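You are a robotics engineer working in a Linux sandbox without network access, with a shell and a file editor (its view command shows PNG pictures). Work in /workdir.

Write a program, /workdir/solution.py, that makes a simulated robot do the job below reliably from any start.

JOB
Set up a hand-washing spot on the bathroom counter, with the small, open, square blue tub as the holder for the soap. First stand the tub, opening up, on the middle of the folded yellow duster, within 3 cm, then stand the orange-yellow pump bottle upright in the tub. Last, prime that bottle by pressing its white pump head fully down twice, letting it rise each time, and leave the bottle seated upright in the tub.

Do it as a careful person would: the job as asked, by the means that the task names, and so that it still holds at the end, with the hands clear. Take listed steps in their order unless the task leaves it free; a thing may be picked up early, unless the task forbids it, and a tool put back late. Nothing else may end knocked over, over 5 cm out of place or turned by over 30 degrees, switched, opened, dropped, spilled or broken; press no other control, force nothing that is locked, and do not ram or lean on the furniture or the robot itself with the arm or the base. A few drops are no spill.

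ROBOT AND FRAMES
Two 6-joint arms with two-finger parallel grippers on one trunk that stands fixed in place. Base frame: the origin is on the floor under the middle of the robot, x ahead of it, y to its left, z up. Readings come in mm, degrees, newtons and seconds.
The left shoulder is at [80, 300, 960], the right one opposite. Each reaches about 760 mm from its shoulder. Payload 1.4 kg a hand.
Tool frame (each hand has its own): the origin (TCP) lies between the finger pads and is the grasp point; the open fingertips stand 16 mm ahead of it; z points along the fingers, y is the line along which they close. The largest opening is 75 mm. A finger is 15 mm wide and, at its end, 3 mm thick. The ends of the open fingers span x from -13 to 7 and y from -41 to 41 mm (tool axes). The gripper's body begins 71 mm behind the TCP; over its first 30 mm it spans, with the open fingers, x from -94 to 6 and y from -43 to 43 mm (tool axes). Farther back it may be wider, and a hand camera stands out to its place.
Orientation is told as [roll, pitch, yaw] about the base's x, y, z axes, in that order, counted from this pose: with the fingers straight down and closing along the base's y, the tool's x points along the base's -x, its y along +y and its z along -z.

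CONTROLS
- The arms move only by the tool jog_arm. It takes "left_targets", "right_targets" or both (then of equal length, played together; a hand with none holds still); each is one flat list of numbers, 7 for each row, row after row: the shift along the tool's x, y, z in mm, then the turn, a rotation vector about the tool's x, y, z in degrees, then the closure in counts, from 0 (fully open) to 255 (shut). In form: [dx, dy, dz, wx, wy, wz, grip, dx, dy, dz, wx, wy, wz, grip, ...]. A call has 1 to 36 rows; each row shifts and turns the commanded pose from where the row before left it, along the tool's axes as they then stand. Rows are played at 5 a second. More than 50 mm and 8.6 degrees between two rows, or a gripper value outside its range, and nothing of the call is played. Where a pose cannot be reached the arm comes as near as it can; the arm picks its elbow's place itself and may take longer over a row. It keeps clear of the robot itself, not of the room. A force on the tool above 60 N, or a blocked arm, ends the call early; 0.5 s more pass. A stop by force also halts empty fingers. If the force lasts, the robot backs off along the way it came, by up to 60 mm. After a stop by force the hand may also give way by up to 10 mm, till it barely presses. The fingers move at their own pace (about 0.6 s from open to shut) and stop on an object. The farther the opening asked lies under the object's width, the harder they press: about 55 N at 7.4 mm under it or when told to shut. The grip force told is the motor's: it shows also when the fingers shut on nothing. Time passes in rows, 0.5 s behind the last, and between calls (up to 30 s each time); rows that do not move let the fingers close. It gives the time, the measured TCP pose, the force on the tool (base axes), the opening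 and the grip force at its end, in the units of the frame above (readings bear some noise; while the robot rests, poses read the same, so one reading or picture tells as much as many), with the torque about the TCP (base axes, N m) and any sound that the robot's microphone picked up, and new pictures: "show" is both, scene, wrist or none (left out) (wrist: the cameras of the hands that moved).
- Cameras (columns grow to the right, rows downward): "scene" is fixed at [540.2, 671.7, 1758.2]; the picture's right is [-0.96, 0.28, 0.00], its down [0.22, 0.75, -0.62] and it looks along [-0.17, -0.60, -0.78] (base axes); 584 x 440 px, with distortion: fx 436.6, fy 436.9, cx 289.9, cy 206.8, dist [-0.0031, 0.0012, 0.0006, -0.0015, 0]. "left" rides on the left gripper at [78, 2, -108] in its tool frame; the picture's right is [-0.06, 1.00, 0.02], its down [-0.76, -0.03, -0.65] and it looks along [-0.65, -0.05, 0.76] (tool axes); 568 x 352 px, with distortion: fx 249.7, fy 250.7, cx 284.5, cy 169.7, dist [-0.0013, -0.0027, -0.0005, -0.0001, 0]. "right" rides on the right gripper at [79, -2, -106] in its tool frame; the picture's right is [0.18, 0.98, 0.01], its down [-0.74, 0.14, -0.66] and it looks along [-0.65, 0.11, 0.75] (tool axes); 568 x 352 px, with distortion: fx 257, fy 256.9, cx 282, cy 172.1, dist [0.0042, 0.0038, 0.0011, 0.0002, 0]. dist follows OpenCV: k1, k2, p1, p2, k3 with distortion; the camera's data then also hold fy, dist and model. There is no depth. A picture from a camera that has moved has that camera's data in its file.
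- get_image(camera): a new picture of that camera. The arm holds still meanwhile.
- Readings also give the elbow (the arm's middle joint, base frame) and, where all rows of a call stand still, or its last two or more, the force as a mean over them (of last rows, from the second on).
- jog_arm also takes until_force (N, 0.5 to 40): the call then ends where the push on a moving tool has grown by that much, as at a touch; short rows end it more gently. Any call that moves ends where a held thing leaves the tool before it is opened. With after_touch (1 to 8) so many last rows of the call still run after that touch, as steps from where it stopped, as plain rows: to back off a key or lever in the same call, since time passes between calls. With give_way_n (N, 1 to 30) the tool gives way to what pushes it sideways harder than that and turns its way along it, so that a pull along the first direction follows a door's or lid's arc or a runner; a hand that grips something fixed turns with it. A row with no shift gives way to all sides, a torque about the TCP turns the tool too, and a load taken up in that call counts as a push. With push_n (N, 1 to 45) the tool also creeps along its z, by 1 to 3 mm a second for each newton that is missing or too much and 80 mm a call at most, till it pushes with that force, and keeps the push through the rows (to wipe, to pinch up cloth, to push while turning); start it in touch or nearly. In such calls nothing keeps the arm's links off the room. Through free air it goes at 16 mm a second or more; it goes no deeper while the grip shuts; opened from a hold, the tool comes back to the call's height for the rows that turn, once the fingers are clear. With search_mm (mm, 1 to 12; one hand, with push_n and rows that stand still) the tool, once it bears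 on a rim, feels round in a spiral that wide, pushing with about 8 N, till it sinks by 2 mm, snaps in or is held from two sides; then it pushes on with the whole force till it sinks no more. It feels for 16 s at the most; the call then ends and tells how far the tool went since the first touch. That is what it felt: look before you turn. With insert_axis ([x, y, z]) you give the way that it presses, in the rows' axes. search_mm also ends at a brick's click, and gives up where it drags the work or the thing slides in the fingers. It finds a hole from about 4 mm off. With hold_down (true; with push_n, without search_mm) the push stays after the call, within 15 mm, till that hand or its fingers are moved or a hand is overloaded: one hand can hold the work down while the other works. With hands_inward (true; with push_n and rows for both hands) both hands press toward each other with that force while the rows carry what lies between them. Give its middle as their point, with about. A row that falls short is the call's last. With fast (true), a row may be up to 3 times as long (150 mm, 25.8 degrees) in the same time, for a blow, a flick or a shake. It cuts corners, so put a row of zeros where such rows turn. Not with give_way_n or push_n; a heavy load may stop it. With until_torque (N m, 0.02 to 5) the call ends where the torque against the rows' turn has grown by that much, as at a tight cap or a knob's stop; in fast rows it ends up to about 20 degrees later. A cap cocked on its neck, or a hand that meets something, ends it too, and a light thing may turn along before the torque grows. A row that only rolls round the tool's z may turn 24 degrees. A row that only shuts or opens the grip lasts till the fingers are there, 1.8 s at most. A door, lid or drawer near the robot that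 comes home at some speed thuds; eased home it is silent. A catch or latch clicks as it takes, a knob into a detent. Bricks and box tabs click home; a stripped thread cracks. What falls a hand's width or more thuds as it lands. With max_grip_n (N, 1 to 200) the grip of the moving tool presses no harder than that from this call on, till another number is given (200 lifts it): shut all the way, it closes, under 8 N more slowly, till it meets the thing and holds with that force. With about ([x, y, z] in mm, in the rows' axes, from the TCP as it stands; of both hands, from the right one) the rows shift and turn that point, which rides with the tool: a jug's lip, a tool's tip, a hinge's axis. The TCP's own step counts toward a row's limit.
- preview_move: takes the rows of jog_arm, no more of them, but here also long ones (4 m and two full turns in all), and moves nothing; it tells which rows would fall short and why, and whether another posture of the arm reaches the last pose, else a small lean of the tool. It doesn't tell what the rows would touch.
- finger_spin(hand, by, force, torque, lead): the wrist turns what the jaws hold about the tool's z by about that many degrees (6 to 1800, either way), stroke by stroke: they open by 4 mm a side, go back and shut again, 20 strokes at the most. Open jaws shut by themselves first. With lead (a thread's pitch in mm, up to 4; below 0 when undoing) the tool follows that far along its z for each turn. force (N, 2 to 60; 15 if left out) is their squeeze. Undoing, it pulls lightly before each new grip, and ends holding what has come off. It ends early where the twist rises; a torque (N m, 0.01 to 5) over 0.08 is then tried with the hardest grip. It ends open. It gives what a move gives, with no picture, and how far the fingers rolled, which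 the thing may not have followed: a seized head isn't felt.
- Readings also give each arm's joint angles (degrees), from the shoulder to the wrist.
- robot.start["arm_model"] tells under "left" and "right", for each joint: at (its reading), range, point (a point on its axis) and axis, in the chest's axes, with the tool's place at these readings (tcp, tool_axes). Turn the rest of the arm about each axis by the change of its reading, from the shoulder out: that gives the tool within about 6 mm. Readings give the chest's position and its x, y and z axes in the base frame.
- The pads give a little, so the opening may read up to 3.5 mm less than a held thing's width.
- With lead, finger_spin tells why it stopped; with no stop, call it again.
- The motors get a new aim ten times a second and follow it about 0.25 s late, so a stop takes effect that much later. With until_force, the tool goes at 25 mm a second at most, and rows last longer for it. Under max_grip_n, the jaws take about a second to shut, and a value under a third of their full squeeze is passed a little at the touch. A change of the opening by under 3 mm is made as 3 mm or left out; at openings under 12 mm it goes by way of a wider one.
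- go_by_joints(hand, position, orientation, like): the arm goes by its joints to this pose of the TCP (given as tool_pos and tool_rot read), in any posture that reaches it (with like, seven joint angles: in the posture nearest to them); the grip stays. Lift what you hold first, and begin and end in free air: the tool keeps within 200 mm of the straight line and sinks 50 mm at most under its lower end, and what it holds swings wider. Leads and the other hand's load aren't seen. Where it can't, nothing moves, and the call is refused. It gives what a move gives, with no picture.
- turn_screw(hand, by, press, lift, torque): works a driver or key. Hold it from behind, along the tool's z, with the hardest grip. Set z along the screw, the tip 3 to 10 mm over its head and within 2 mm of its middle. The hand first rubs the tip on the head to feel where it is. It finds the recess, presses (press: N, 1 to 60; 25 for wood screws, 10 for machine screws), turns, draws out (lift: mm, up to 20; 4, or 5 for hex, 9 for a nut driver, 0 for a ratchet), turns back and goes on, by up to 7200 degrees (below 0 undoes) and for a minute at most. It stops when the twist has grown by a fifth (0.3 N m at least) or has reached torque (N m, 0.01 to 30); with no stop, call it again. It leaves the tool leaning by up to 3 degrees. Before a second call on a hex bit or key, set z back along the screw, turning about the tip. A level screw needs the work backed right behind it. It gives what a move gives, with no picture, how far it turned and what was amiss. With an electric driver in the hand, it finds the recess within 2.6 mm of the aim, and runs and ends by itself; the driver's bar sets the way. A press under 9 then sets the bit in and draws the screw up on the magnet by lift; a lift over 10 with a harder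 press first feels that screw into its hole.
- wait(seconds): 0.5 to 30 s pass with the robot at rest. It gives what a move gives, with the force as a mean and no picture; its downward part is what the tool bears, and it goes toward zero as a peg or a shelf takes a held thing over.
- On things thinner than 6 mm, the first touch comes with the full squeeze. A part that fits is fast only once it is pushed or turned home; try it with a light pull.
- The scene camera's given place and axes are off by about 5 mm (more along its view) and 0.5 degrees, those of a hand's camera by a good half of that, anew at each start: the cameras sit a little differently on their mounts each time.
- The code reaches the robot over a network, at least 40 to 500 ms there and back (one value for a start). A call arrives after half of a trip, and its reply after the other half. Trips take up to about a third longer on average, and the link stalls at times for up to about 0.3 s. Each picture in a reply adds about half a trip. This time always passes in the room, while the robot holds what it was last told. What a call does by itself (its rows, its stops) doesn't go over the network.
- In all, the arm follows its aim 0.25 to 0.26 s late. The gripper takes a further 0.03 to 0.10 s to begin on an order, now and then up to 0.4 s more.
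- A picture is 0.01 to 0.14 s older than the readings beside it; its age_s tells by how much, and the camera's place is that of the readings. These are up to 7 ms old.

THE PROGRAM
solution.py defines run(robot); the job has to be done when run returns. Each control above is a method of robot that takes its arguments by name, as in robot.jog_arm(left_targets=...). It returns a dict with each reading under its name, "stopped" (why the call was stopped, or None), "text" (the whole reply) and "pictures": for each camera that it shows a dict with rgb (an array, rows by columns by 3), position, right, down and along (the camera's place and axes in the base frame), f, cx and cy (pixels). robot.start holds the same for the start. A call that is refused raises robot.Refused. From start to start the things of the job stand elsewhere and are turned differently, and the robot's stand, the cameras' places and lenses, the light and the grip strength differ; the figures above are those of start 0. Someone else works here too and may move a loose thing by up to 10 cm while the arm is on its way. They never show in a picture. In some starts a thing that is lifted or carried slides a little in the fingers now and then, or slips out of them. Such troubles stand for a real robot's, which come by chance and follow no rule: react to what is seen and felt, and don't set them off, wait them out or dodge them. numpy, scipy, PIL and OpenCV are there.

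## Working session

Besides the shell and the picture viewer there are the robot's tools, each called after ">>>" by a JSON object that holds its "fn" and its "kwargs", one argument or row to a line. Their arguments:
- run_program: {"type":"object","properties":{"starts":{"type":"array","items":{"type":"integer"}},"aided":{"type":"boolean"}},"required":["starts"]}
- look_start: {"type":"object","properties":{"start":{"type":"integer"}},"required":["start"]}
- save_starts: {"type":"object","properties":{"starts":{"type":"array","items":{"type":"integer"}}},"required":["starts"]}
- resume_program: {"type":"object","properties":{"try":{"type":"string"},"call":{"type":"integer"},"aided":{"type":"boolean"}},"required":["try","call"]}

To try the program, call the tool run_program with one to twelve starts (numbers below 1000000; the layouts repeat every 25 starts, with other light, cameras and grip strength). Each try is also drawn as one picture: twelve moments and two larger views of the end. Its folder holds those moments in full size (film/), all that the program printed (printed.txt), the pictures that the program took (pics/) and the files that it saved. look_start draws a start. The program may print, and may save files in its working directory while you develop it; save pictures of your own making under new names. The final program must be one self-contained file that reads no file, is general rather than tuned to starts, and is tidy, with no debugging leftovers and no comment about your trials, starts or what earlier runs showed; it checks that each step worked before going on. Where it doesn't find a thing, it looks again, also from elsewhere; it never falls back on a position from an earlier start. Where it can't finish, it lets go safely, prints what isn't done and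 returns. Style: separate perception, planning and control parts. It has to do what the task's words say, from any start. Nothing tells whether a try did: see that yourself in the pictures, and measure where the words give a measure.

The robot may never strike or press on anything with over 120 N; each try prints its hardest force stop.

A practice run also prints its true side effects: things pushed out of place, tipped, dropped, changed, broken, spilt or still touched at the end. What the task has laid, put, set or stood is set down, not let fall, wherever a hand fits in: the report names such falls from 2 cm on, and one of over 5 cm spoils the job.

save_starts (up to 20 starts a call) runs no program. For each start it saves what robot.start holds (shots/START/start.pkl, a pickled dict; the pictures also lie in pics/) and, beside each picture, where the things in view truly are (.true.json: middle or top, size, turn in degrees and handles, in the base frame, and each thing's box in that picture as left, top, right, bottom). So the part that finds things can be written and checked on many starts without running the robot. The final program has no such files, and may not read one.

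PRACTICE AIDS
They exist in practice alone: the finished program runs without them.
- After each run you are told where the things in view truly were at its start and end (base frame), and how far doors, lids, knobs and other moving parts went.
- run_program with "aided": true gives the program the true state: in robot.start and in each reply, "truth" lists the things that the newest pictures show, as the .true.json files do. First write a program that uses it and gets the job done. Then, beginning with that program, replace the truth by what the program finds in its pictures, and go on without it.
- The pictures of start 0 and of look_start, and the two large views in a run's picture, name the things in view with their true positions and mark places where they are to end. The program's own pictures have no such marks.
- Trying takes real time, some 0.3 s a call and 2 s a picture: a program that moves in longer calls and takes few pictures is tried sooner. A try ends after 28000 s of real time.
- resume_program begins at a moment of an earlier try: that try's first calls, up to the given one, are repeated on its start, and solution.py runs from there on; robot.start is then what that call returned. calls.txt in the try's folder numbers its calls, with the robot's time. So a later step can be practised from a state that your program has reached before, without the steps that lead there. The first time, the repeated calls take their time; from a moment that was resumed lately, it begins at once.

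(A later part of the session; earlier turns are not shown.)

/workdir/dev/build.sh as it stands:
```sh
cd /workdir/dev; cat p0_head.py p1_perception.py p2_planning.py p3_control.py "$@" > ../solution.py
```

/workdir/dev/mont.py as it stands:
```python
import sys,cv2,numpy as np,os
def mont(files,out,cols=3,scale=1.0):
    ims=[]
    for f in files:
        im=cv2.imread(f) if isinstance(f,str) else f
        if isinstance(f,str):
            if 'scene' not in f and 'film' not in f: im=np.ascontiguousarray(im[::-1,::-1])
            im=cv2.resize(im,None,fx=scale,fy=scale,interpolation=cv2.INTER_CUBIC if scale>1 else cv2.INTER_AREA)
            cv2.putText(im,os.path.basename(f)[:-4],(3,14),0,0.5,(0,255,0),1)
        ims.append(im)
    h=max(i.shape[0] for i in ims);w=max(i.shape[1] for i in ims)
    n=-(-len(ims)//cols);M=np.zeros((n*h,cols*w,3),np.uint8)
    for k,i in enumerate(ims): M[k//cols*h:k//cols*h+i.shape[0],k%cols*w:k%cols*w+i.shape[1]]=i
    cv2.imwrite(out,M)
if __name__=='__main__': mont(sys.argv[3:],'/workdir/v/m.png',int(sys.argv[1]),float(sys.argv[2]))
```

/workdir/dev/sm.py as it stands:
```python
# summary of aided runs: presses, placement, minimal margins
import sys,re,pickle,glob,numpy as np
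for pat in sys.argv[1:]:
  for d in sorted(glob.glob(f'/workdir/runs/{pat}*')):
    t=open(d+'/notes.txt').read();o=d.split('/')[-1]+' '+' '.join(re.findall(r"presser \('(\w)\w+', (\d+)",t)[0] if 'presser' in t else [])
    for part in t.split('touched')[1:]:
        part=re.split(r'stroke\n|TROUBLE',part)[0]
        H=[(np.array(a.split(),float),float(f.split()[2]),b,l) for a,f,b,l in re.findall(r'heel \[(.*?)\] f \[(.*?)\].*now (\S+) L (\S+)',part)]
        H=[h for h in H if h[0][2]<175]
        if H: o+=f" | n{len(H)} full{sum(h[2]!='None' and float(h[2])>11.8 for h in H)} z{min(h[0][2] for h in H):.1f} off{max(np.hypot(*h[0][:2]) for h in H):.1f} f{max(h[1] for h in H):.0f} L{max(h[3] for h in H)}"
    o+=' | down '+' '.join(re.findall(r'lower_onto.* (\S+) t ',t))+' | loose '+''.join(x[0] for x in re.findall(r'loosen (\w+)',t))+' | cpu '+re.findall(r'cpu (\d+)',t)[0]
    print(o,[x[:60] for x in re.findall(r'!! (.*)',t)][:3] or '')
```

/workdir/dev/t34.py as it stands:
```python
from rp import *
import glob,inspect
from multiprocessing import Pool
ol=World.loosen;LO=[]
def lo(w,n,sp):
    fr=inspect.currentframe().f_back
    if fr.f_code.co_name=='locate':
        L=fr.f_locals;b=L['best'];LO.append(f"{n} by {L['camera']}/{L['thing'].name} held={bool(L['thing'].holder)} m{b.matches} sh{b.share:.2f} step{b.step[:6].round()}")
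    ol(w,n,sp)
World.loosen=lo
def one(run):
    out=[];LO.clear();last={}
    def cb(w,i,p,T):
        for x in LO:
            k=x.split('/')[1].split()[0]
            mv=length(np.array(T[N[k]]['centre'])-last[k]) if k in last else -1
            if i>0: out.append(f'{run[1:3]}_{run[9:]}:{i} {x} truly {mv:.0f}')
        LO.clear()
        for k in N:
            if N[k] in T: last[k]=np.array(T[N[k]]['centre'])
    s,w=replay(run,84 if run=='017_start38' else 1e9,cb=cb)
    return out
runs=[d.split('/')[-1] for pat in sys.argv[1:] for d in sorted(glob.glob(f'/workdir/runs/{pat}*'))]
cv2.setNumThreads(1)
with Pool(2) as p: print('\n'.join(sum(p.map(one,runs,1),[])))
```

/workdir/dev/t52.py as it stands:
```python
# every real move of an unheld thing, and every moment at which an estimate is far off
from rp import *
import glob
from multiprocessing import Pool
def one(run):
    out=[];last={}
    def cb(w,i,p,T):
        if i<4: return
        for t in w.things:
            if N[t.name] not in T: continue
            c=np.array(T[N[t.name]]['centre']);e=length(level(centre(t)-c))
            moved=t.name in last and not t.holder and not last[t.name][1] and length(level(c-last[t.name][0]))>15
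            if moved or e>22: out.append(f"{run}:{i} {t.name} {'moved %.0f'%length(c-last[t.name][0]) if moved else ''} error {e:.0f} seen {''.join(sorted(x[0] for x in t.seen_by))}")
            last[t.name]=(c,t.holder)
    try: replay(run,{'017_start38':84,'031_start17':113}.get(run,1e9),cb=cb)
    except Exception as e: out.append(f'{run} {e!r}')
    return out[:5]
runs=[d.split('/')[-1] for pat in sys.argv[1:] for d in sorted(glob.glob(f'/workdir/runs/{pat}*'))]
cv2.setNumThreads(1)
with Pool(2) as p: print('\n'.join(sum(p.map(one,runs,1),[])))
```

>>> {"fn": "run_program", "kwargs": {
  "starts": [17,42,44,48,69,71,73,91,99,40,45,47],
  "aided": true
}}

```text
start 17: the program ran to its end; ended at 188 s after 202 calls; force stops 0; side effects: none; picture: runs/034_start17/film.png
truly, at the start (base frame, mm): detergent cup middle [552.0, -58.0, 910.0], turned -87.0 degrees; folded duster middle [504.0, 223.0, 892.0]; hand wash pump bottle middle [582.0, 34.0, 951.0], turned 100.0 degrees; hand wash pump bottle pump middle [588.0, 35.0, 1046.0], slid to -0.0 (shut 0.0, open 12.0); spectacles middle [683.0, 278.0, 903.0], turned -88.0 degrees; counter top right drawer middle [668.0, -523.0, 714.0], slid to 0.0 (shut 0.0, open 391.0); dental retainer middle [687.0, 424.0, 887.0], turned 2.0 degrees; silver bangle middle [681.0, 141.0, 887.0], turned 0.0 degrees; rinsing cup middle [753.0, -81.0, 920.0], turned -47.0 degrees; tablet middle [672.0, 23.0, 888.0], turned -135.0 degrees; hair dryer middle [798.0, -291.0, 920.0], turned -88.0 degrees; tablet middle [694.0, 13.0, 888.0], turned 81.0 degrees; pill dish middle [687.0, 26.0, 888.0], turned -27.0 degrees; ultrasonic cleaner start button middle [742.0, 236.0, 930.0], slid to -0.0 (shut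 0.0, open 3.0); counter left door middle [454.0, 249.0, 470.0], turned to 0.0 degrees (shut 0.0, open 105.0); tablet middle [693.0, 38.0, 888.0], turned -27.0 degrees
truly, at the end (base frame, mm): detergent cup middle [505.0, 219.0, 922.0], turned -9.0 degrees; folded duster middle [504.0, 223.0, 891.0]; hand wash pump bottle middle [504.0, 219.0, 967.0], turned 107.0 degrees; washer cup top [505.0, 219.0, 899.0], turned -9.0 degrees; hand wash pump bottle pump middle [509.0, 221.0, 1062.0], slid to -0.0 (shut 0.0, open 12.0)
truly, parts that move: hand wash pump bottle pump slides from 0 (shut) to 12 (open) mm: -0 at the start, -0 to 12 on the way, -0 at the end; counter top right drawer slides from 0 (shut) to 391 (open) mm: 0 at the start, 0 to 0 on the way, 0 at the end; ultrasonic cleaner start button slides from 0 (shut) to 3 (open) mm: -0 at the start, -0 to -0 on the way, -0 at the end; counter left door turns from 0 (shut) to 105 (open) degrees: 0 at the start, 0 to 0 on the way, 0 at the end; facial steamer switch slides from 0 (shut) to 12 (open) mm: 0 at the start, 0 to 0 on the way, 0 at the end; hair dryer switch slides from 0 (shut) to 18 (open) mm: 0 at the start, 0 to 0 on the way, 0 at the end; counter right door turns from 0 (shut) to 105 (open) degrees: 0 at the start, 0 to 0 on the way, 0 at the end; ultrasonic cleaner lid turns from 0 (shut) to 98 (open) degrees: -0 at the start, -0 to -0 on the way, -0 at the end
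Done. x1

start 42: the program ran to its end; ended at 208 s after 176 calls; force stops 0; side effects: none; picture: runs/034_start42/film.png
truly, at the start (base frame, mm): detergent cup middle [552.0, -58.0, 910.0], turned -87.0 degrees; folded duster middle [504.0, 223.0, 892.0]; hand wash pump bottle middle [582.0, 34.0, 951.0], turned 100.0 degrees; washer cup top [552.0, -58.0, 887.0], turned -87.0 degrees; hand wash pump bottle pump middle [588.0, 35.0, 1046.0], slid to -0.0 (shut 0.0, open 12.0); spectacles middle [683.0, 278.0, 903.0], turned -88.0 degrees; counter top right drawer middle [668.0, -523.0, 714.0], slid to 0.0 (shut 0.0, open 391.0); dental retainer middle [687.0, 424.0, 887.0], turned 2.0 degrees; silver bangle middle [681.0, 141.0, 887.0], turned 0.0 degrees; rinsing cup middle [753.0, -81.0, 920.0], turned -47.0 degrees; hair dryer middle [798.0, -291.0, 920.0], turned -88.0 degrees; tablet middle [672.0, 23.0, 888.0], turned -135.0 degrees; tablet middle [694.0, 13.0, 888.0], turned 81.0 degrees; pill dish middle [687.0, 26.0, 888.0], turned -27.0 degrees; ultrasonic cleaner start button middle [742.0, 236.0, 930.0], slid to -0.0 (shut 0.0, open 3.0); counter left door middle [454.0, 249.0, 470.0], turned to 0.0 degrees (shut 0.0, open 105.0)
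truly, at the end (base frame, mm): detergent cup middle [503.0, 223.0, 922.0], turned -9.0 degrees; folded duster middle [504.0, 223.0, 891.0]; hand wash pump bottle middle [505.0, 224.0, 967.0], turned 107.0 degrees; washer cup top [503.0, 223.0, 899.0], turned -9.0 degrees; hand wash pump bottle pump middle [510.0, 225.0, 1062.0], slid to -0.0 (shut 0.0, open 12.0)
truly, parts that move: hand wash pump bottle pump slides from 0 (shut) to 12 (open) mm: -0 at the start, -0 to 12 on the way, -0 at the end; counter top right drawer slides from 0 (shut) to 391 (open) mm: 0 at the start, 0 to 0 on the way, 0 at the end; ultrasonic cleaner start button slides from 0 (shut) to 3 (open) mm: -0 at the start, -0 to -0 on the way, -0 at the end; counter left door turns from 0 (shut) to 105 (open) degrees: 0 at the start, 0 to 0 on the way, 0 at the end; facial steamer switch slides from 0 (shut) to 12 (open) mm: 0 at the start, 0 to 0 on the way, 0 at the end; hair dryer switch slides from 0 (shut) to 18 (open) mm: 0 at the start, 0 to 0 on the way, 0 at the end; ultrasonic cleaner lid turns from 0 (shut) to 98 (open) degrees: -0 at the start, -0 to -0 on the way, -0 at the end; ultraviolet steriliser start button slides from 0 (shut) to 3 (open) mm: -0 at the start, -0 to -0 on the way, -0 at the end
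Done. x1

start 44: the program ran to its end; ended at 235 s after 184 calls; force stops 0; side effects: none; picture: runs/034_start44/film.png
truly, at the start (base frame, mm): detergent cup middle [550.0, -220.0, 912.0], turned 0.0 degrees; folded duster middle [453.0, 196.0, 894.0]; hand wash pump bottle middle [502.0, 19.0, 952.0], turned -52.0 degrees; washer cup top [550.0, -220.0, 888.0], turned 0.0 degrees; hand wash pump bottle pump middle [498.0, 16.0, 1048.0], slid to -0.0 (shut 0.0, open 12.0); spectacles middle [593.0, 308.0, 905.0], turned -84.0 degrees; dental retainer middle [636.0, 458.0, 889.0], turned 2.0 degrees; silver bangle middle [649.0, 167.0, 888.0], turned 2.0 degrees; ultrasonic cleaner start button middle [688.0, 269.0, 931.0], slid to -0.0 (shut 0.0, open 3.0); counter top right drawer middle [604.0, -489.0, 715.0], slid to 0.0 (shut 0.0, open 391.0); tablet middle [643.0, 78.0, 890.0], turned 2.0 degrees; tablet middle [632.0, 55.0, 890.0], turned -106.0 degrees; pill dish middle [643.0, 65.0, 890.0], turned 2.0 degrees; counter left door middle [400.0, 285.0, 472.0], turned to 0.0 degrees (shut 0.0, open 105.0); tablet middle [655.0, 58.0, 890.0], turned 110.0 degrees; rinsing cup middle [667.0, -56.0, 922.0], turned -25.0 degrees
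truly, at the end (base frame, mm): detergent cup middle [454.0, 198.0, 924.0], turned 75.0 degrees; folded duster middle [453.0, 196.0, 892.0]; hand wash pump bottle middle [451.0, 193.0, 968.0], turned -31.0 degrees; washer cup top [454.0, 198.0, 900.0], turned 75.0 degrees; hand wash pump bottle pump middle [448.0, 188.0, 1064.0], slid to -0.0 (shut 0.0, open 12.0); spectacles middle [593.0, 308.0, 905.0], turned -84.0 degrees; dental retainer middle [636.0, 458.0, 889.0], turned 2.0 degrees
truly, parts that move: hand wash pump bottle pump slides from 0 (shut) to 12 (open) mm: -0 at the start, -0 to 12 on the way, -0 at the end; ultrasonic cleaner start button slides from 0 (shut) to 3 (open) mm: -0 at the start, -0 to -0 on the way, -0 at the end; counter top right drawer slides from 0 (shut) to 391 (open) mm: 0 at the start, 0 to 0 on the way, 0 at the end; counter left door turns from 0 (shut) to 105 (open) degrees: 0 at the start, 0 to 0 on the way, 0 at the end; hair dryer switch slides from 0 (shut) to 18 (open) mm: 0 at the start, 0 to 0 on the way, 0 at the end; facial steamer switch slides from 0 (shut) to 12 (open) mm: 0 at the start, 0 to 0 on the way, 0 at the end; straightener jaw turns from 0 (shut) to 10 (open) degrees: -0 at the start, -0 to -0 on the way, -0 at the end; ultrasonic cleaner lid turns from 0 (shut) to 98 (open) degrees: -0 at the start, -0 to -0 on the way, -0 at the end
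Done. x1

start 48: the program ran to its end; ended at 170 s after 177 calls; force stops 0; side effects: none; picture: runs/034_start48/film.png
truly, at the start (base frame, mm): detergent cup middle [492.0, -76.0, 907.0], turned -77.0 degrees; folded duster middle [567.0, 236.0, 889.0]; hand wash pump bottle middle [547.0, 30.0, 947.0], turned -57.0 degrees; washer cup top [492.0, -76.0, 883.0], turned -77.0 degrees; hand wash pump bottle pump middle [542.0, 28.0, 1043.0], slid to -0.0 (shut 0.0, open 12.0); spectacles middle [715.0, 190.0, 900.0], turned -96.0 degrees; dental retainer middle [741.0, 349.0, 884.0], turned -38.0 degrees; rinsing cup middle [648.0, -206.0, 917.0], turned -19.0 degrees; tablet middle [624.0, -73.0, 885.0], turned -162.0 degrees; tablet middle [640.0, -91.0, 885.0], turned 54.0 degrees; toothbrush middle [741.0, 499.0, 888.0], turned -98.0 degrees; pill dish middle [640.0, -77.0, 885.0], turned -54.0 degrees; ultrasonic cleaner start button middle [766.0, 139.0, 926.0], slid to -0.0 (shut 0.0, open 3.0); silver bangle middle [713.0, 44.0, 883.0], turned -6.0 degrees; tablet middle [650.0, -69.0, 885.0], turned -54.0 degrees; toothbrush middle [775.0, 505.0, 888.0], turned -94.0 degrees
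truly, at the end (base frame, mm): detergent cup middle [553.0, 244.0, 919.0], turned -6.0 degrees; folded duster middle [567.0, 236.0, 888.0]; hand wash pump bottle middle [553.0, 241.0, 964.0], turned -25.0 degrees; washer cup top [553.0, 244.0, 896.0], turned -6.0 degrees; hand wash pump bottle pump middle [551.0, 235.0, 1059.0], slid to -0.0 (shut 0.0, open 12.0)
truly, parts that move: hand wash pump bottle pump slides from 0 (shut) to 12 (open) mm: -0 at the start, -0 to 12 on the way, -0 at the end; ultrasonic cleaner start button slides from 0 (shut) to 3 (open) mm: -0 at the start, -0 to -0 on the way, -0 at the end; counter top right drawer slides from 0 (shut) to 391 (open) mm: 0 at the start, 0 to 0 on the way, 0 at the end; facial steamer switch slides from 0 (shut) to 12 (open) mm: 0 at the start, 0 to 0 on the way, 0 at the end; counter right door turns from 0 (shut) to 105 (open) degrees: 0 at the start, 0 to 0 on the way, 0 at the end; ultrasonic cleaner lid turns from 0 (shut) to 98 (open) degrees: -0 at the start, -0 to -0 on the way, -0 at the end; ultraviolet steriliser start button slides from 0 (shut) to 3 (open) mm: -0 at the start, -0 to -0 on the way, -0 at the end
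Done. x1

start 69: the program ran to its end; ended at 209 s after 185 calls; force stops 0; side effects: none; picture: runs/034_start69/film.png
truly, at the start (base frame, mm): detergent cup middle [550.0, -220.0, 912.0], turned 0.0 degrees; folded duster middle [453.0, 196.0, 894.0]; hand wash pump bottle middle [502.0, 19.0, 952.0], turned -52.0 degrees; washer cup top [550.0, -220.0, 888.0], turned 0.0 degrees; hand wash pump bottle pump middle [498.0, 16.0, 1048.0], slid to -0.0 (shut 0.0, open 12.0); spectacles middle [593.0, 308.0, 905.0], turned -84.0 degrees; dental retainer middle [636.0, 458.0, 889.0], turned 2.0 degrees; silver bangle middle [649.0, 167.0, 888.0], turned 2.0 degrees; ultrasonic cleaner start button middle [688.0, 269.0, 931.0], slid to -0.0 (shut 0.0, open 3.0); counter top right drawer middle [604.0, -489.0, 715.0], slid to 0.0 (shut 0.0, open 391.0); tablet middle [643.0, 78.0, 890.0], turned 2.0 degrees; tablet middle [632.0, 55.0, 890.0], turned -106.0 degrees; pill dish middle [643.0, 65.0, 890.0], turned 2.0 degrees; tablet middle [655.0, 58.0, 890.0], turned 110.0 degrees; counter left door middle [400.0, 285.0, 472.0], turned to 0.0 degrees (shut 0.0, open 105.0); rinsing cup middle [667.0, -56.0, 922.0], turned -25.0 degrees
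truly, at the end (base frame, mm): detergent cup middle [455.0, 198.0, 924.0], turned 76.0 degrees; folded duster middle [453.0, 196.0, 892.0]; hand wash pump bottle middle [453.0, 202.0, 968.0], turned -35.0 degrees; washer cup top [455.0, 198.0, 901.0], turned 76.0 degrees; hand wash pump bottle pump middle [450.0, 198.0, 1064.0], slid to -0.0 (shut 0.0, open 12.0); spectacles middle [593.0, 308.0, 905.0], turned -84.0 degrees; dental retainer middle [636.0, 458.0, 889.0], turned 2.0 degrees
truly, parts that move: hand wash pump bottle pump slides from 0 (shut) to 12 (open) mm: -0 at the start, -0 to 12 on the way, -0 at the end; ultrasonic cleaner start button slides from 0 (shut) to 3 (open) mm: -0 at the start, -0 to -0 on the way, -0 at the end; counter top right drawer slides from 0 (shut) to 391 (open) mm: 0 at the start, 0 to 0 on the way, 0 at the end; counter left door turns from 0 (shut) to 105 (open) degrees: 0 at the start, 0 to 0 on the way, 0 at the end; facial steamer switch slides from 0 (shut) to 12 (open) mm: 0 at the start, 0 to 0 on the way, 0 at the end; hair dryer switch slides from 0 (shut) to 18 (open) mm: 0 at the start, 0 to 0 on the way, 0 at the end; ultrasonic cleaner lid turns from 0 (shut) to 98 (open) degrees: -0 at the start, -0 to -0 on the way, -0 at the end
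the tub is not where it was x1 / Done. x1

start 71: the program ran to its end; ended at 232 s after 190 calls; force stops 0; side effects: none; picture: runs/034_start71/film.png
truly, at the start (base frame, mm): detergent cup middle [493.0, -234.0, 902.0], turned 152.0 degrees; folded duster middle [487.0, 263.0, 884.0]; hand wash pump bottle middle [493.0, 24.0, 942.0], turned -136.0 degrees; hand wash pump bottle pump middle [490.0, 28.0, 1038.0], slid to -0.0 (shut 0.0, open 12.0); spectacles middle [638.0, 275.0, 895.0], turned -90.0 degrees; dental retainer middle [648.0, 421.0, 879.0], turned 0.0 degrees; silver bangle middle [636.0, 128.0, 878.0], turned 3.0 degrees; rinsing cup middle [599.0, -61.0, 912.0], turned 42.0 degrees; ultrasonic cleaner start button middle [695.0, 230.0, 921.0], slid to -0.0 (shut 0.0, open 3.0); counter top right drawer middle [591.0, -525.0, 705.0], slid to 0.0 (shut 0.0, open 391.0); tablet middle [624.0, 41.0, 880.0], turned 21.0 degrees; pill dish middle [629.0, 29.0, 880.0], turned 21.0 degrees; tablet middle [621.0, 15.0, 880.0], turned -87.0 degrees; tablet middle [643.0, 25.0, 880.0], turned 129.0 degrees; toothbrush middle [630.0, 585.0, 882.0], turned -92.0 degrees; counter left door middle [408.0, 255.0, 462.0], turned to 0.0 degrees (shut 0.0, open 105.0)
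truly, at the end (base frame, mm): detergent cup middle [490.0, 263.0, 914.0], turned -95.0 degrees; folded duster middle [487.0, 263.0, 882.0]; hand wash pump bottle middle [489.0, 263.0, 958.0], turned -108.0 degrees; washer cup top [490.0, 263.0, 890.0], turned -95.0 degrees; hand wash pump bottle pump middle [483.0, 265.0, 1054.0], slid to -0.0 (shut 0.0, open 12.0); spectacles middle [638.0, 275.0, 895.0], turned -90.0 degrees; dental retainer middle [648.0, 421.0, 879.0], turned 0.0 degrees
truly, parts that move: hand wash pump bottle pump slides from 0 (shut) to 12 (open) mm: -0 at the start, -0 to 12 on the way, -0 at the end; ultrasonic cleaner start button slides from 0 (shut) to 3 (open) mm: -0 at the start, -0 to -0 on the way, -0 at the end; counter top right drawer slides from 0 (shut) to 391 (open) mm: 0 at the start, 0 to 0 on the way, 0 at the end; counter left door turns from 0 (shut) to 105 (open) degrees: 0 at the start, 0 to 0 on the way, 0 at the end; hair dryer switch slides from 0 (shut) to 18 (open) mm: 0 at the start, 0 to 0 on the way, 0 at the end; facial steamer switch slides from 0 (shut) to 12 (open) mm: 0 at the start, 0 to 0 on the way, 0 at the end; straightener jaw turns from 0 (shut) to 10 (open) degrees: -0 at the start, -0 to -0 on the way, -0 at the end; ultrasonic cleaner lid turns from 0 (shut) to 98 (open) degrees: -0 at the start, -0 to -0 on the way, -0 at the end
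Done. x1

start 73: the program ran to its end; ended at 152 s after 163 calls; force stops 0; side effects: none; picture: runs/034_start73/film.png
truly, at the start (base frame, mm): detergent cup middle [492.0, -76.0, 907.0], turned -77.0 degrees; folded duster middle [567.0, 236.0, 889.0]; hand wash pump bottle middle [547.0, 30.0, 947.0], turned -57.0 degrees; washer cup top [492.0, -76.0, 883.0], turned -77.0 degrees; hand wash pump bottle pump middle [542.0, 28.0, 1043.0], slid to -0.0 (shut 0.0, open 12.0); spectacles middle [715.0, 190.0, 900.0], turned -96.0 degrees; dental retainer middle [741.0, 349.0, 884.0], turned -38.0 degrees; rinsing cup middle [648.0, -206.0, 917.0], turned -19.0 degrees; tablet middle [624.0, -73.0, 885.0], turned -162.0 degrees; tablet middle [640.0, -91.0, 885.0], turned 54.0 degrees; toothbrush middle [741.0, 499.0, 888.0], turned -98.0 degrees; pill dish middle [640.0, -77.0, 885.0], turned -54.0 degrees; ultrasonic cleaner start button middle [766.0, 139.0, 926.0], slid to -0.0 (shut 0.0, open 3.0); silver bangle middle [713.0, 44.0, 883.0], turned -6.0 degrees; tablet middle [650.0, -69.0, 885.0], turned -54.0 degrees; ultraviolet steriliser start button middle [813.0, 405.0, 911.0], slid to -0.0 (shut 0.0, open 3.0)
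truly, at the end (base frame, mm): detergent cup middle [554.0, 239.0, 919.0], turned -7.0 degrees; folded duster middle [567.0, 236.0, 888.0]; hand wash pump bottle middle [551.0, 232.0, 963.0], turned -30.0 degrees; washer cup top [554.0, 239.0, 896.0], turned -7.0 degrees; hand wash pump bottle pump middle [548.0, 227.0, 1059.0], slid to -0.0 (shut 0.0, open 12.0)
truly, parts that move: hand wash pump bottle pump slides from 0 (shut) to 12 (open) mm: -0 at the start, -0 to 12 on the way, -0 at the end; ultrasonic cleaner start button slides from 0 (shut) to 3 (open) mm: -0 at the start, -0 to -0 on the way, -0 at the end; ultraviolet steriliser start button slides from 0 (shut) to 3 (open) mm: -0 at the start, -0 to -0 on the way, -0 at the end; counter top right drawer slides from 0 (shut) to 391 (open) mm: 0 at the start, 0 to 0 on the way, 0 at the end; facial steamer switch slides from 0 (shut) to 12 (open) mm: 0 at the start, 0 to 0 on the way, 0 at the end; counter right door turns from 0 (shut) to 105 (open) degrees: 0 at the start, 0 to 0 on the way, 0 at the end; ultrasonic cleaner lid turns from 0 (shut) to 98 (open) degrees: -0 at the start, -0 to -0 on the way, -0 at the end
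Done. x1

start 91: the program ran to its end; ended at 233 s after 165 calls; force stops 0; side effects: none; picture: runs/034_start91/film.png
truly, at the start (base frame, mm): detergent cup middle [461.0, -185.0, 902.0], turned -155.0 degrees; folded duster middle [500.0, 221.0, 883.0]; hand wash pump bottle middle [540.0, -29.0, 942.0], turned 69.0 degrees; washer cup top [461.0, -185.0, 878.0], turned -155.0 degrees; hand wash pump bottle pump middle [545.0, -31.0, 1038.0], slid to -0.0 (shut 0.0, open 12.0); spectacles middle [688.0, 203.0, 895.0], turned -113.0 degrees; rinsing cup middle [653.0, -113.0, 912.0], turned -64.0 degrees; dental retainer middle [738.0, 356.0, 879.0], turned -6.0 degrees; counter top right drawer middle [587.0, -579.0, 705.0], slid to 0.0 (shut 0.0, open 391.0)
truly, at the end (base frame, mm): detergent cup middle [502.0, 225.0, 914.0], turned -100.0 degrees; folded duster middle [500.0, 221.0, 882.0]; hand wash pump bottle middle [502.0, 225.0, 958.0], turned 94.0 degrees; washer cup top [502.0, 225.0, 890.0], turned -100.0 degrees; hand wash pump bottle pump middle [507.0, 225.0, 1054.0], slid to -0.0 (shut 0.0, open 12.0)
truly, parts that move: hand wash pump bottle pump slides from 0 (shut) to 12 (open) mm: -0 at the start, -0 to 12 on the way, -0 at the end; counter top right drawer slides from 0 (shut) to 391 (open) mm: 0 at the start, 0 to 0 on the way, 0 at the end; facial steamer switch slides from 0 (shut) to 12 (open) mm: 0 at the start, 0 to 0 on the way, 0 at the end; ultrasonic cleaner start button slides from 0 (shut) to 3 (open) mm: -0 at the start, -0 to -0 on the way, -0 at the end; ultrasonic cleaner lid turns from 0 (shut) to 98 (open) degrees: -0 at the start, -0 to -0 on the way, -0 at the end; ultraviolet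 steriliser start button slides from 0 (shut) to 3 (open) mm: -0 at the start, -0 to -0 on the way, -0 at the end
stopped in row 7 (left hand): the held thing left the tool x1 / Done. x1

start 99: the program ran to its end; ended at 199 s after 197 calls; force stops 0; side effects: none; picture: runs/034_start99/film.png
truly, at the start (base frame, mm): detergent cup middle [480.0, -178.0, 904.0], turned -42.0 degrees; folded duster middle [458.0, 259.0, 886.0]; hand wash pump bottle middle [526.0, 32.0, 944.0], turned 50.0 degrees; washer cup top [480.0, -178.0, 880.0], turned -42.0 degrees; hand wash pump bottle pump middle [531.0, 28.0, 1040.0], slid to -0.0 (shut 0.0, open 12.0); spectacles middle [626.0, 252.0, 897.0], turned -86.0 degrees; dental retainer middle [623.0, 381.0, 881.0], turned -25.0 degrees; rinsing cup middle [644.0, -127.0, 914.0], turned -36.0 degrees; silver bangle middle [656.0, 104.0, 880.0], turned 6.0 degrees; ultrasonic cleaner start button middle [700.0, 219.0, 923.0], slid to -0.0 (shut 0.0, open 3.0); toothbrush middle [613.0, 569.0, 884.0], turned -88.0 degrees; tablet middle [641.0, -10.0, 882.0], turned -106.0 degrees; counter left door middle [412.0, 225.0, 464.0], turned to 0.0 degrees (shut 0.0, open 105.0); toothbrush middle [645.0, 581.0, 884.0], turned -84.0 degrees
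truly, at the end (base frame, mm): detergent cup middle [458.0, 259.0, 916.0], turned -3.0 degrees; folded duster middle [458.0, 259.0, 884.0]; hand wash pump bottle middle [464.0, 259.0, 960.0], turned 74.0 degrees; washer cup top [458.0, 259.0, 892.0], turned -3.0 degrees; hand wash pump bottle pump middle [470.0, 258.0, 1056.0], slid to -0.0 (shut 0.0, open 12.0); dental retainer middle [623.0, 381.0, 881.0], turned -25.0 degrees; spectacles middle [626.0, 252.0, 897.0], turned -86.0 degrees; toothbrush middle [613.0, 569.0, 884.0], turned -88.0 degrees
truly, parts that move: hand wash pump bottle pump slides from 0 (shut) to 12 (open) mm: -0 at the start, -0 to 12 on the way, -0 at the end; ultrasonic cleaner start button slides from 0 (shut) to 3 (open) mm: -0 at the start, -0 to -0 on the way, -0 at the end; counter left door turns from 0 (shut) to 105 (open) degrees: 0 at the start, 0 to 0 on the way, 0 at the end; hair dryer switch slides from 0 (shut) to 18 (open) mm: 0 at the start, 0 to 0 on the way, 0 at the end; facial steamer switch slides from 0 (shut) to 12 (open) mm: 0 at the start, 0 to 0 on the way, 0 at the end; counter top right drawer slides from 0 (shut) to 391 (open) mm: 0 at the start, 0 to 0 on the way, 0 at the end; ultrasonic cleaner lid turns from 0 (shut) to 98 (open) degrees: -0 at the start, -0 to -0 on the way, -0 at the end; ultraviolet steriliser start button slides from 0 (shut) to 3 (open) mm: -0 at the start, -0 to -0 on the way, -0 at the end
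Done. x1

start 40: the program ran to its end; ended at 264 s after 191 calls; force stops 0; side effects: none; picture: runs/034_start40/film.png
truly, at the start (base frame, mm): detergent cup middle [506.0, -275.0, 915.0], turned 156.0 degrees; folded duster middle [510.0, 299.0, 897.0]; hand wash pump bottle middle [610.0, 24.0, 955.0], turned -7.0 degrees; washer cup top [506.0, -275.0, 891.0], turned 156.0 degrees; hand wash pump bottle pump middle [609.0, 19.0, 1051.0], slid to -0.0 (shut 0.0, open 12.0); spectacles middle [669.0, 260.0, 908.0], turned -85.0 degrees; rinsing cup middle [640.0, -107.0, 925.0], turned 29.0 degrees; dental retainer middle [687.0, 410.0, 892.0], turned 2.0 degrees; silver bangle middle [694.0, 98.0, 891.0], turned 42.0 degrees; counter left door middle [452.0, 236.0, 475.0], turned to 0.0 degrees (shut 0.0, open 105.0); ultrasonic cleaner start button middle [740.0, 221.0, 934.0], slid to -0.0 (shut 0.0, open 3.0)
truly, at the end (base frame, mm): detergent cup middle [511.0, 298.0, 927.0], turned -90.0 degrees; folded duster middle [510.0, 298.0, 896.0]; hand wash pump bottle middle [510.0, 298.0, 972.0], turned 18.0 degrees; washer cup top [511.0, 298.0, 904.0], turned -90.0 degrees; hand wash pump bottle pump middle [512.0, 293.0, 1067.0], slid to -0.0 (shut 0.0, open 12.0); spectacles middle [669.0, 260.0, 908.0], turned -85.0 degrees
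truly, parts that move: hand wash pump bottle pump slides from 0 (shut) to 12 (open) mm: -0 at the start, -0 to 12 on the way, -0 at the end; counter left door turns from 0 (shut) to 105 (open) degrees: 0 at the start, 0 to 0 on the way, 0 at the end; ultrasonic cleaner start button slides from 0 (shut) to 3 (open) mm: -0 at the start, -0 to -0 on the way, -0 at the end; counter top right drawer slides from 0 (shut) to 391 (open) mm: 0 at the start, 0 to 0 on the way, 0 at the end; facial steamer switch slides from 0 (shut) to 12 (open) mm: 0 at the start, 0 to 0 on the way, 0 at the end; straightener jaw turns from 0 (shut) to 10 (open) degrees: -0 at the start, -0 to -0 on the way, -0 at the end; hair dryer switch slides from 0 (shut) to 18 (open) mm: 0 at the start, 0 to 0 on the way, 0 at the end; ultrasonic cleaner lid turns from 0 (shut) to 98 (open) degrees: -0 at the start, -0 to -0 on the way, -0 at the end
the tub is not where it was x1 / Done. x1

start 45: the program ran to its end; ended at 161 s after 172 calls; force stops 0; side effects: none; picture: runs/034_start45/film.png
truly, at the start (base frame, mm): detergent cup middle [498.0, -38.0, 908.0], turned 154.0 degrees; folded duster middle [507.0, 261.0, 890.0]; hand wash pump bottle middle [537.0, 89.0, 949.0], turned 145.0 degrees; washer cup top [498.0, -38.0, 885.0], turned 154.0 degrees; hand wash pump bottle pump middle [540.0, 93.0, 1044.0], slid to -0.0 (shut 0.0, open 12.0); spectacles middle [661.0, 348.0, 901.0], turned -84.0 degrees; counter top right drawer middle [693.0, -453.0, 712.0], slid to 0.0 (shut 0.0, open 391.0); dental retainer middle [657.0, 493.0, 885.0], turned 6.0 degrees; silver bangle middle [692.0, 197.0, 885.0], turned 2.0 degrees; pill dish middle [660.0, 105.0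, 886.0], turned -2.0 degrees; ultrasonic cleaner start button middle [722.0, 309.0, 928.0], slid to -0.0 (shut 0.0, open 3.0); tablet middle [672.0, 96.0, 887.0], turned 106.0 degrees; rinsing cup middle [672.0, 15.0, 918.0], turned 29.0 degrees; counter left door middle [434.0, 305.0, 468.0], turned to 0.0 degrees (shut 0.0, open 105.0)
truly, at the end (base frame, mm): detergent cup middle [508.0, 262.0, 920.0], turned 175.0 degrees; folded duster middle [507.0, 261.0, 889.0]; hand wash pump bottle middle [510.0, 258.0, 965.0], turned 126.0 degrees; washer cup top [508.0, 262.0, 897.0], turned 175.0 degrees; hand wash pump bottle pump middle [514.0, 261.0, 1061.0], slid to -0.0 (shut 0.0, open 12.0); spectacles middle [661.0, 348.0, 901.0], turned -84.0 degrees; dental retainer middle [657.0, 493.0, 885.0], turned 6.0 degrees
truly, parts that move: hand wash pump bottle pump slides from 0 (shut) to 12 (open) mm: -0 at the start, -0 to 12 on the way, -0 at the end; counter top right drawer slides from 0 (shut) to 391 (open) mm: 0 at the start, 0 to 0 on the way, 0 at the end; ultrasonic cleaner start button slides from 0 (shut) to 3 (open) mm: -0 at the start, -0 to -0 on the way, -0 at the end; counter left door turns from 0 (shut) to 105 (open) degrees: 0 at the start, 0 to 0 on the way, 0 at the end; facial steamer switch slides from 0 (shut) to 12 (open) mm: 0 at the start, 0 to 0 on the way, 0 at the end; hair dryer switch slides from 0 (shut) to 18 (open) mm: 0 at the start, 0 to 0 on the way, 0 at the end; counter right door turns from 0 (shut) to 105 (open) degrees: 0 at the start, 0 to 0 on the way, 0 at the end; ultrasonic cleaner lid turns from 0 (shut) to 98 (open) degrees: -0 at the start, -0 to -0 on the way, -0 at the end
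stopped in row 8 (left hand): the held thing left the tool x1 / the bottle is not where it was x1 / Done. x1

start 47: the program ran to its end; ended at 192 s after 144 calls; force stops 0; side effects: none; picture: runs/034_start47/film.png
truly, at the start (base frame, mm): detergent cup middle [420.0, -204.0, 901.0], turned 120.0 degrees; folded duster middle [519.0, 286.0, 884.0]; hand wash pump bottle middle [541.0, 68.0, 942.0], turned -64.0 degrees; washer cup top [420.0, -204.0, 878.0], turned 120.0 degrees; hand wash pump bottle pump middle [536.0, 65.0, 1037.0], slid to -0.0 (shut 0.0, open 12.0); counter top right drawer middle [632.0, -529.0, 705.0], slid to 0.0 (shut 0.0, open 391.0); spectacles middle [673.0, 271.0, 894.0], turned -90.0 degrees; dental retainer middle [678.0, 432.0, 878.0], turned -5.0 degrees; silver bangle middle [667.0, 127.0, 878.0], turned -45.0 degrees; rinsing cup middle [668.0, -102.0, 911.0], turned 52.0 degrees; straightener jaw middle [754.0, -609.0, 920.0], turned to -0.0 degrees (shut 0.0, open 10.0); ultrasonic cleaner start button middle [731.0, 226.0, 921.0], slid to -0.0 (shut 0.0, open 3.0); hair dryer cord middle [814.0, -426.0, 888.0]; hair dryer middle [769.0, -302.0, 911.0], turned -90.0 degrees; counter left door middle [443.0, 249.0, 461.0], turned to 0.0 degrees (shut 0.0, open 105.0)
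truly, at the end (base frame, mm): detergent cup middle [520.0, 284.0, 913.0], turned 178.0 degrees; folded duster middle [519.0, 286.0, 882.0]; hand wash pump bottle middle [512.0, 281.0, 958.0], turned -36.0 degrees; washer cup top [520.0, 284.0, 890.0], turned 178.0 degrees; hand wash pump bottle pump middle [508.0, 276.0, 1054.0], slid to -0.0 (shut 0.0, open 12.0); spectacles middle [673.0, 271.0, 894.0], turned -90.0 degrees; dental retainer middle [678.0, 432.0, 878.0], turned -5.0 degrees
truly, parts that move: hand wash pump bottle pump slides from 0 (shut) to 12 (open) mm: -0 at the start, -0 to 12 on the way, -0 at the end; counter top right drawer slides from 0 (shut) to 391 (open) mm: 0 at the start, 0 to 0 on the way, 0 at the end; straightener jaw turns from 0 (shut) to 10 (open) degrees: -0 at the start, -0 to -0 on the way, -0 at the end; ultrasonic cleaner start button slides from 0 (shut) to 3 (open) mm: -0 at the start, -0 to -0 on the way, -0 at the end; counter left door turns from 0 (shut) to 105 (open) degrees: 0 at the start, 0 to 0 on the way, 0 at the end; facial steamer switch slides from 0 (shut) to 12 (open) mm: 0 at the start, 0 to 0 on the way, 0 at the end; ultrasonic cleaner lid turns from 0 (shut) to 98 (open) degrees: -0 at the start, -0 to -0 on the way, -0 at the end; ultraviolet steriliser start button slides from 0 (shut) to 3 (open) mm: -0 at the start, -0 to -0 on the way, -0 at the end
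Done. x1
```

```bash
cd /workdir/dev && sh build.sh && python sm.py 032
```

```text
(no output)
```

```bash
cd /workdir/dev && python sm.py 034; grep -n "transfer bottle" -A38 ../runs/034_start45/notes.txt | cut -c1-210 | sed 's/| d [^|]*|/|/' | sed -n 1,44p
```

```text
034_start17 l 30 | n10 full3 z158.5 off2.0 f40 L1 | n10 full3 z158.7 off3.6 f37 L1 | down 0.2 -1.8 -1.9 | loose  | cpu 10 
034_start40 l 30 | n9 full2 z158.7 off2.9 f40 L2 | n9 full2 z158.2 off2.6 f35 L1 | down 3.2 -0.3 -4.3 | loose t | cpu 11 
034_start42 l 30 | n6 full2 z157.7 off2.4 f23 L1 | n7 full3 z157.5 off1.8 f28 L1 | down 0.4 -0.1 -3.3 | loose  | cpu 9 
034_start44 l 30 | n8 full3 z157.0 off1.9 f35 L1 | n7 full2 z156.8 off4.2 f29 L1 | down -0.2 -0.7 -0.3 | loose  | cpu 10 
034_start45 l 30 | n4 full3 z159.7 off2.3 f20 L1 | n4 full3 z159.7 off3.0 f20 L1 | down -0.6 -2.0 | loose rb | cpu 9 ['stopped stopped in row 8 (left hand): the held thing left th']
034_start47 l 30 | n7 full3 z158.0 off1.6 f31 L2 | n7 full3 z157.6 off3.6 f33 L1 | down 0.4 0.3 | loose  | cpu 7 
034_start48 l 39 | n8 full2 z159.3 off3.1 f29 L2 | n8 full2 z159.5 off2.5 f36 L1 | down -5.9 -2.6 | loose bb | cpu 8 
034_start69 l 30 | n5 full3 z157.8 off2.1 f23 L1 | n5 full3 z158.3 off1.7 f23 L1 | down -1.0 -1.8 -1.4 | loose tt | cpu 11 
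034_start71 l 30 | n9 full2 z158.9 off2.0 f37 L1 | n9 full2 z158.6 off2.9 f40 L1 | down 2.9 1.1 -2.9 | loose  | cpu 11 
034_start73 l 36 | n10 full2 z158.4 off3.2 f37 L2 | n10 full3 z158.1 off5.0 f35 L1 | down 0.8 -4.6 | loose bb | cpu 8 
034_start91 l 30 | n9 full2 z158.1 off3.2 f40 L1 | n9 full2 z157.9 off2.5 f39 L1 | down 0.7 -2.3 | loose  | cpu 8 ['stopped stopped in row 7 (left hand): the held thing left th']
034_start99 l 30 | n10 full2 z158.4 off1.8 f45 L2 | n9 full1 z158.2 off2.1 f40 L2 | down 3.1 2.3 -4.4 | loose  | cpu 11 
43:[47] transfer bottle left -14 69 0 None -5
44-[47] pick
45-[47]   route [[336.0, 254.0, 1087.0], [427.0, 115.0, 993.0]]
46-[48]   move l [426.2 116.1 996.7] lag [-0.8  1.   4.1] f [-0.5  2.2  1.7] w 74.5  t 49.9
47-[50]   see z882 | t s   [510 264 928] l1.4 e[2 2 1] L1 | b ls  [534  87 950] l0.1 e[-3 -2  1] L0
48-[51]   move l [471.7 104.3 975.5] lag [-2.5  2.  -1.1] f [-2.7  2.  -0.4] w 74.5  t 52.0
49-[52]   settle l [475.  101.9 976. ] lag [-1.8  1.9 -1.6] f [-2.9  1.9 -0.1] w 74.5  t 52.7
50-[54]   see z882 | t ls  [510 264 928] l1.4 e[2 2 1] L1 | b ls  [534  87 950] l0.1 e[-3 -2  1] L0
51-[55]   move l [532.1  88.4 969.4] lag [-2.4  1.   0.8] f [-4.2  1.6 -0.7] w 74.5  t 55.0
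52-[55]   settle l [532.1  88.4 969.4] lag [-2.4  1.   0.8] f [-4.2  1.6 -0.7] w 74.5  t 55.0
53-[57]   see z882 | t l   [510 264 928] l1.3 e[2 2 1] L1 | b ls  [534  88 950] l0.1 e[-3 -1  1] L0
54-[58]   settle l [534.9  87.8 968.2] lag [-1.9  0.8  0.4] f [-2.1 -0.2 -1.8] w 74.5  t 56.2
55-[59]   grip l [535.5  87.9 969.3] lag [-1.3  0.8  1.5] f [-2.3  0.5 -0.5] w 51.2 51.2 t 57.5
56-[60] !! stopped stopped in row 8 (left hand): the held thing left the tool; the commanded pose is now the measured one
57-[60] TROUBLE in move stopped in row 8 (left hand): the held thing left the tool
58-[60] PRINT Trying again: stopped in row 8 (left hand): the held thing left the tool
59-[60] recover
60-[61]   grip l [ 542.6   84.2 1020.6] lag [0.1 0.  0.1] f [-0.2  0.8  1.2] w 22.7 22.7 t 61.3
61-[62]   grip l [ 542.6   84.2 1020.6] lag [0.1 0.  0.1] f [-0.2 -0.4 -0.6] w 74.5 74.5 t 62.6
62-[63]   move l [ 433.8  111.8 1041.2] lag [ 3.5 -1.7  1.8] f [ 2.1 -0.7 -0.2] w 74.5  t 65.4
63-[63] park
64-[63]   route [[339.0, 256.0, 1068.0], [245.0, 400.0, 1035.0]]
65-[64]   move l [ 244.9  400.4 1034.3] lag [-0.2  0.2 -0.7] f [-1.3 -1.3 -4.3] w 74.5  t 68.6
66-[64] park
67-[67]   see z882 | t lrs [508 264 928] l1.5 e[0 2 1] L1 | b rs  [547 110 950] l0.0 e[ 8 22  1] L0
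68-[67] park
69-[67] park
70:[67] transfer bottle left -1 69 0 None -5
71-[67] pick
72-[67]   route [[245.0, 397.0, 1080.0], [432.0, 112.0, 1024.0], [432.0, 112.0, 994.0]]
73-[68]   move l [433.  110.5 999.3] lag [ 1.  -1.7  5.5] f [ 2.6 -1.5  2.6] w 74.5  t 73.0
74-[70]   loosen bottle
75-[70]   see z882 | t ls  [508 264 928] l1.9 e[0 2 1] L1 | b ls  [535  87 950] l0.1 e[-4 -1  1] L0
76-[70] TROUBLE in pick the bottle is not where it was
77-[70] PRINT Trying again: the bottle is not where it was
78-[70] recover
79-[70] park
80-[70]   route [[342.0, 259.0, 1083.0], [245.0, 400.0, 1035.0]]
81-[71]   move l [ 243.6  400.1 1033.5] lag [-1.4 -0.1 -1.5] f [ 1.1 -4.  -4.3] w 74.5  t 77.0
82-[71] park
83-[74]   see z882 | t lrs [509 263 928] l2.0 e[1 1 1] L1 | b lrs [536  87 950] l0.1 e[-3 -1  1] L0
84-[74] park
85-[74] park
86:[74] transfer bottle left -14 69 0 None -5
```

```bash
cd /workdir/dev && export OMP_NUM_THREADS=1 OPENBLAS_NUM_THREADS=1 && python t34.py 034; python t52.py 034; python t25.py 034
```

```text
34_40:46 tub by scene/tub held=False m73 sh0.97 step[22. 51. -0. -0.  0.  1.] truly 57
34_45:32 right by right/bottle held=False m79 sh0.98 step[-6.  9. -4.  1.  1.  1.] truly 0
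34_45:70 bottle by scene/bottle held=False m71 sh0.81 step[-12. -22.   0.   0.   0.  -0.] truly 0
34_48:68 bottle by left/bottle held=True m51 sh0.70 step[-8. -2. -3. -5.  8.  0.] truly 210
34_48:73 bottle by scene/bottle held=True m51 sh1.00 step[  8.   5. -13. -10.   4.   0.] truly 18
34_69:8 tub by scene/tub held=False m65 sh0.93 step[-58.   7.  -0.   0.  -0.  -2.] truly 72
34_69:12 tub by scene/tub held=False m98 sh0.98 step[-14.  -2.  -1.   0.  -0.   0.] truly 0
34_73:58 bottle by scene/bottle held=True m53 sh0.96 step[ 9. 12.  9.  9. -7. -0.] truly 27
34_73:58 bottle by left/bottle held=True m42 sh0.71 step[-10. -10.  -2.  -9.   9.   0.] truly 27
034_start40:46 tub moved 57 error 7 seen ls
034_start45:67 bottle  error 23 seen rs
034_start69:8 tub moved 72 error 16 seen rs
t-d        mean 2.01 6@34_44:184 5@34_47:144 5@34_69:185 5@34_71:190 4@34_44:125 4@34_91:165
heldt      mean 2.40 4@34_42:70 4@34_47:31 3@34_47:26 3@34_48:25 3@34_69:79 3@34_17:65
heldtlean  mean 0.37 1@34_47:31 1@34_69:79 1@34_42:70 1@34_73:24 1@34_73:29 1@34_17:61
b-t        mean 2.47 15@34_48:68 8@34_73:66 7@34_48:73 7@34_73:62 5@34_44:184 5@34_44:107
blean      mean 0.73 4@34_48:64 2@34_45:95 1@34_45:102 1@34_73:58 1@34_48:68 1@34_91:85
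abs        mean 6.55 45@34_48:64 44@34_48:68 25@34_73:5 23@34_45:67 22@34_73:5 20@34_73:5
unseen     mean 0.03 1@34_73:58 1@34_71:98 1@34_71:93 1@34_45:91 1@34_42:91 1@34_42:87
hand       mean 9.60 24@34_45:77 23@34_73:20 23@34_73:12 23@34_73:16 22@34_71:47 21@34_73:8
nseen      mean 2.20 3@34_99:91 3@34_99:91 3@34_99:87 3@34_99:76 3@34_99:76 3@34_99:71
{'b': 5, 'r': 1, 't': 3}
```

```bash
cd /workdir/dev && export OMP_NUM_THREADS=1 OPENBLAS_NUM_THREADS=1 && grep -E "^\[(5[5-9]|6[0-9]|7[0-9])\]" ../runs/034_start48/notes.txt | sed 's/| d [^|]*|/|/' | cut -c1-170; python rp.py 034_start48:64slL,68slr 034_start73:58slL
```

```text
[55]   move l [537.7  32.6 971.2] lag [-4.9 -1.2  4.2] f [-4.5  1.9 -0.2] w 75.0  t 60.3
[56]   settle l [542.6  33.9 966.8] lag [-4.9 -1.3  3.9] f [-5.1  2.2  0.2] w 75.0  t 61.1
[58]   see z881 | t s   [549 241 925] l2.0 e[-4  3  3] L2 | b ls  [543  34 949] l0.2 e[-4  4  2] L0
[60]   settle l [543.5  33.9 965.4] lag [-1.3 -2.7  6.4] f [ 0.8 -0.1  2.5] w 75.0  t 63.2
[61]   grip l [543.4  34.2 964.9] lag [-1.4 -2.4  5.9] f [-0.5  0.   2.3] w 52.6 52.6 t 64.4
[62]   move l [ 547.9   31.9 1014.9] lag [ -3.6   2.1 -16.9] f [-0.4 -0.2 -3. ] w 42.6  t 67.1
[64]   see z882 | t s   [549 241 925] l2.0 e[-4  3  3] L2 | b s   [543  40 993] l1.7 e[-3  6 44] L6
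[64] put
[64]   route [[544.0, 39.0, 1041.0], [546.0, 240.0, 1091.0], [546.0, 240.0, 1061.0]]
[65]   move l [ 546.1  239.8 1068.9] lag [ -7.    0.9 -23.3] f [ 1.5 -1.   0.3] w 42.6  t 71.5
[68]   loosen bottle
[68]   see z882 | t rs  [548 243 926] l1.8 e[-5 -1  4] L2 | b lrs [ 551  247 1052] l7.2 e[ 2 12 42] L6
[70]   settle l [ 541.7  235.1 1056.5] lag [ -4.   -0.5 -30.3] f [ 3.7  0.1 -1.5] w 42.6  t 74.2
[73]   loosen bottle
[73]   see z882 | t rs  [548 244 926] l1.8 e[-5  0  4] L2 | b lrs [545 241 998] l2.7 e[-2  5  6] L3
[75]   settle l [ 542.2  235.3 1094.4] lag [ -4.8   0.9 -29.7] f [-2.7  0.4 -5.7] w 42.6  t 77.4
[78]   see z882 | t rs  [548 245 926] l1.8 e[-5  1  4] L2 | b lrs [ 542  242 1038] l0.9 e[-3  3  4] L2
034_start48 64 z882 | d s   l0 e[-6  2  3] | t s   l2 e[-4  3  3] | b s   l2 e[-3  6 44]
034_start48 68 z882 | d rs  l0 e[-6  1  4] | t rs  l2 e[-5 -1  4] | b lrs l7 e[ 2 12 42]
034_start73 58 z875 | d s   l0 e[-6 -3 -5] | t     l1 e[-6 -2 -3] | b ls  l1 e[-4  3  5]
```

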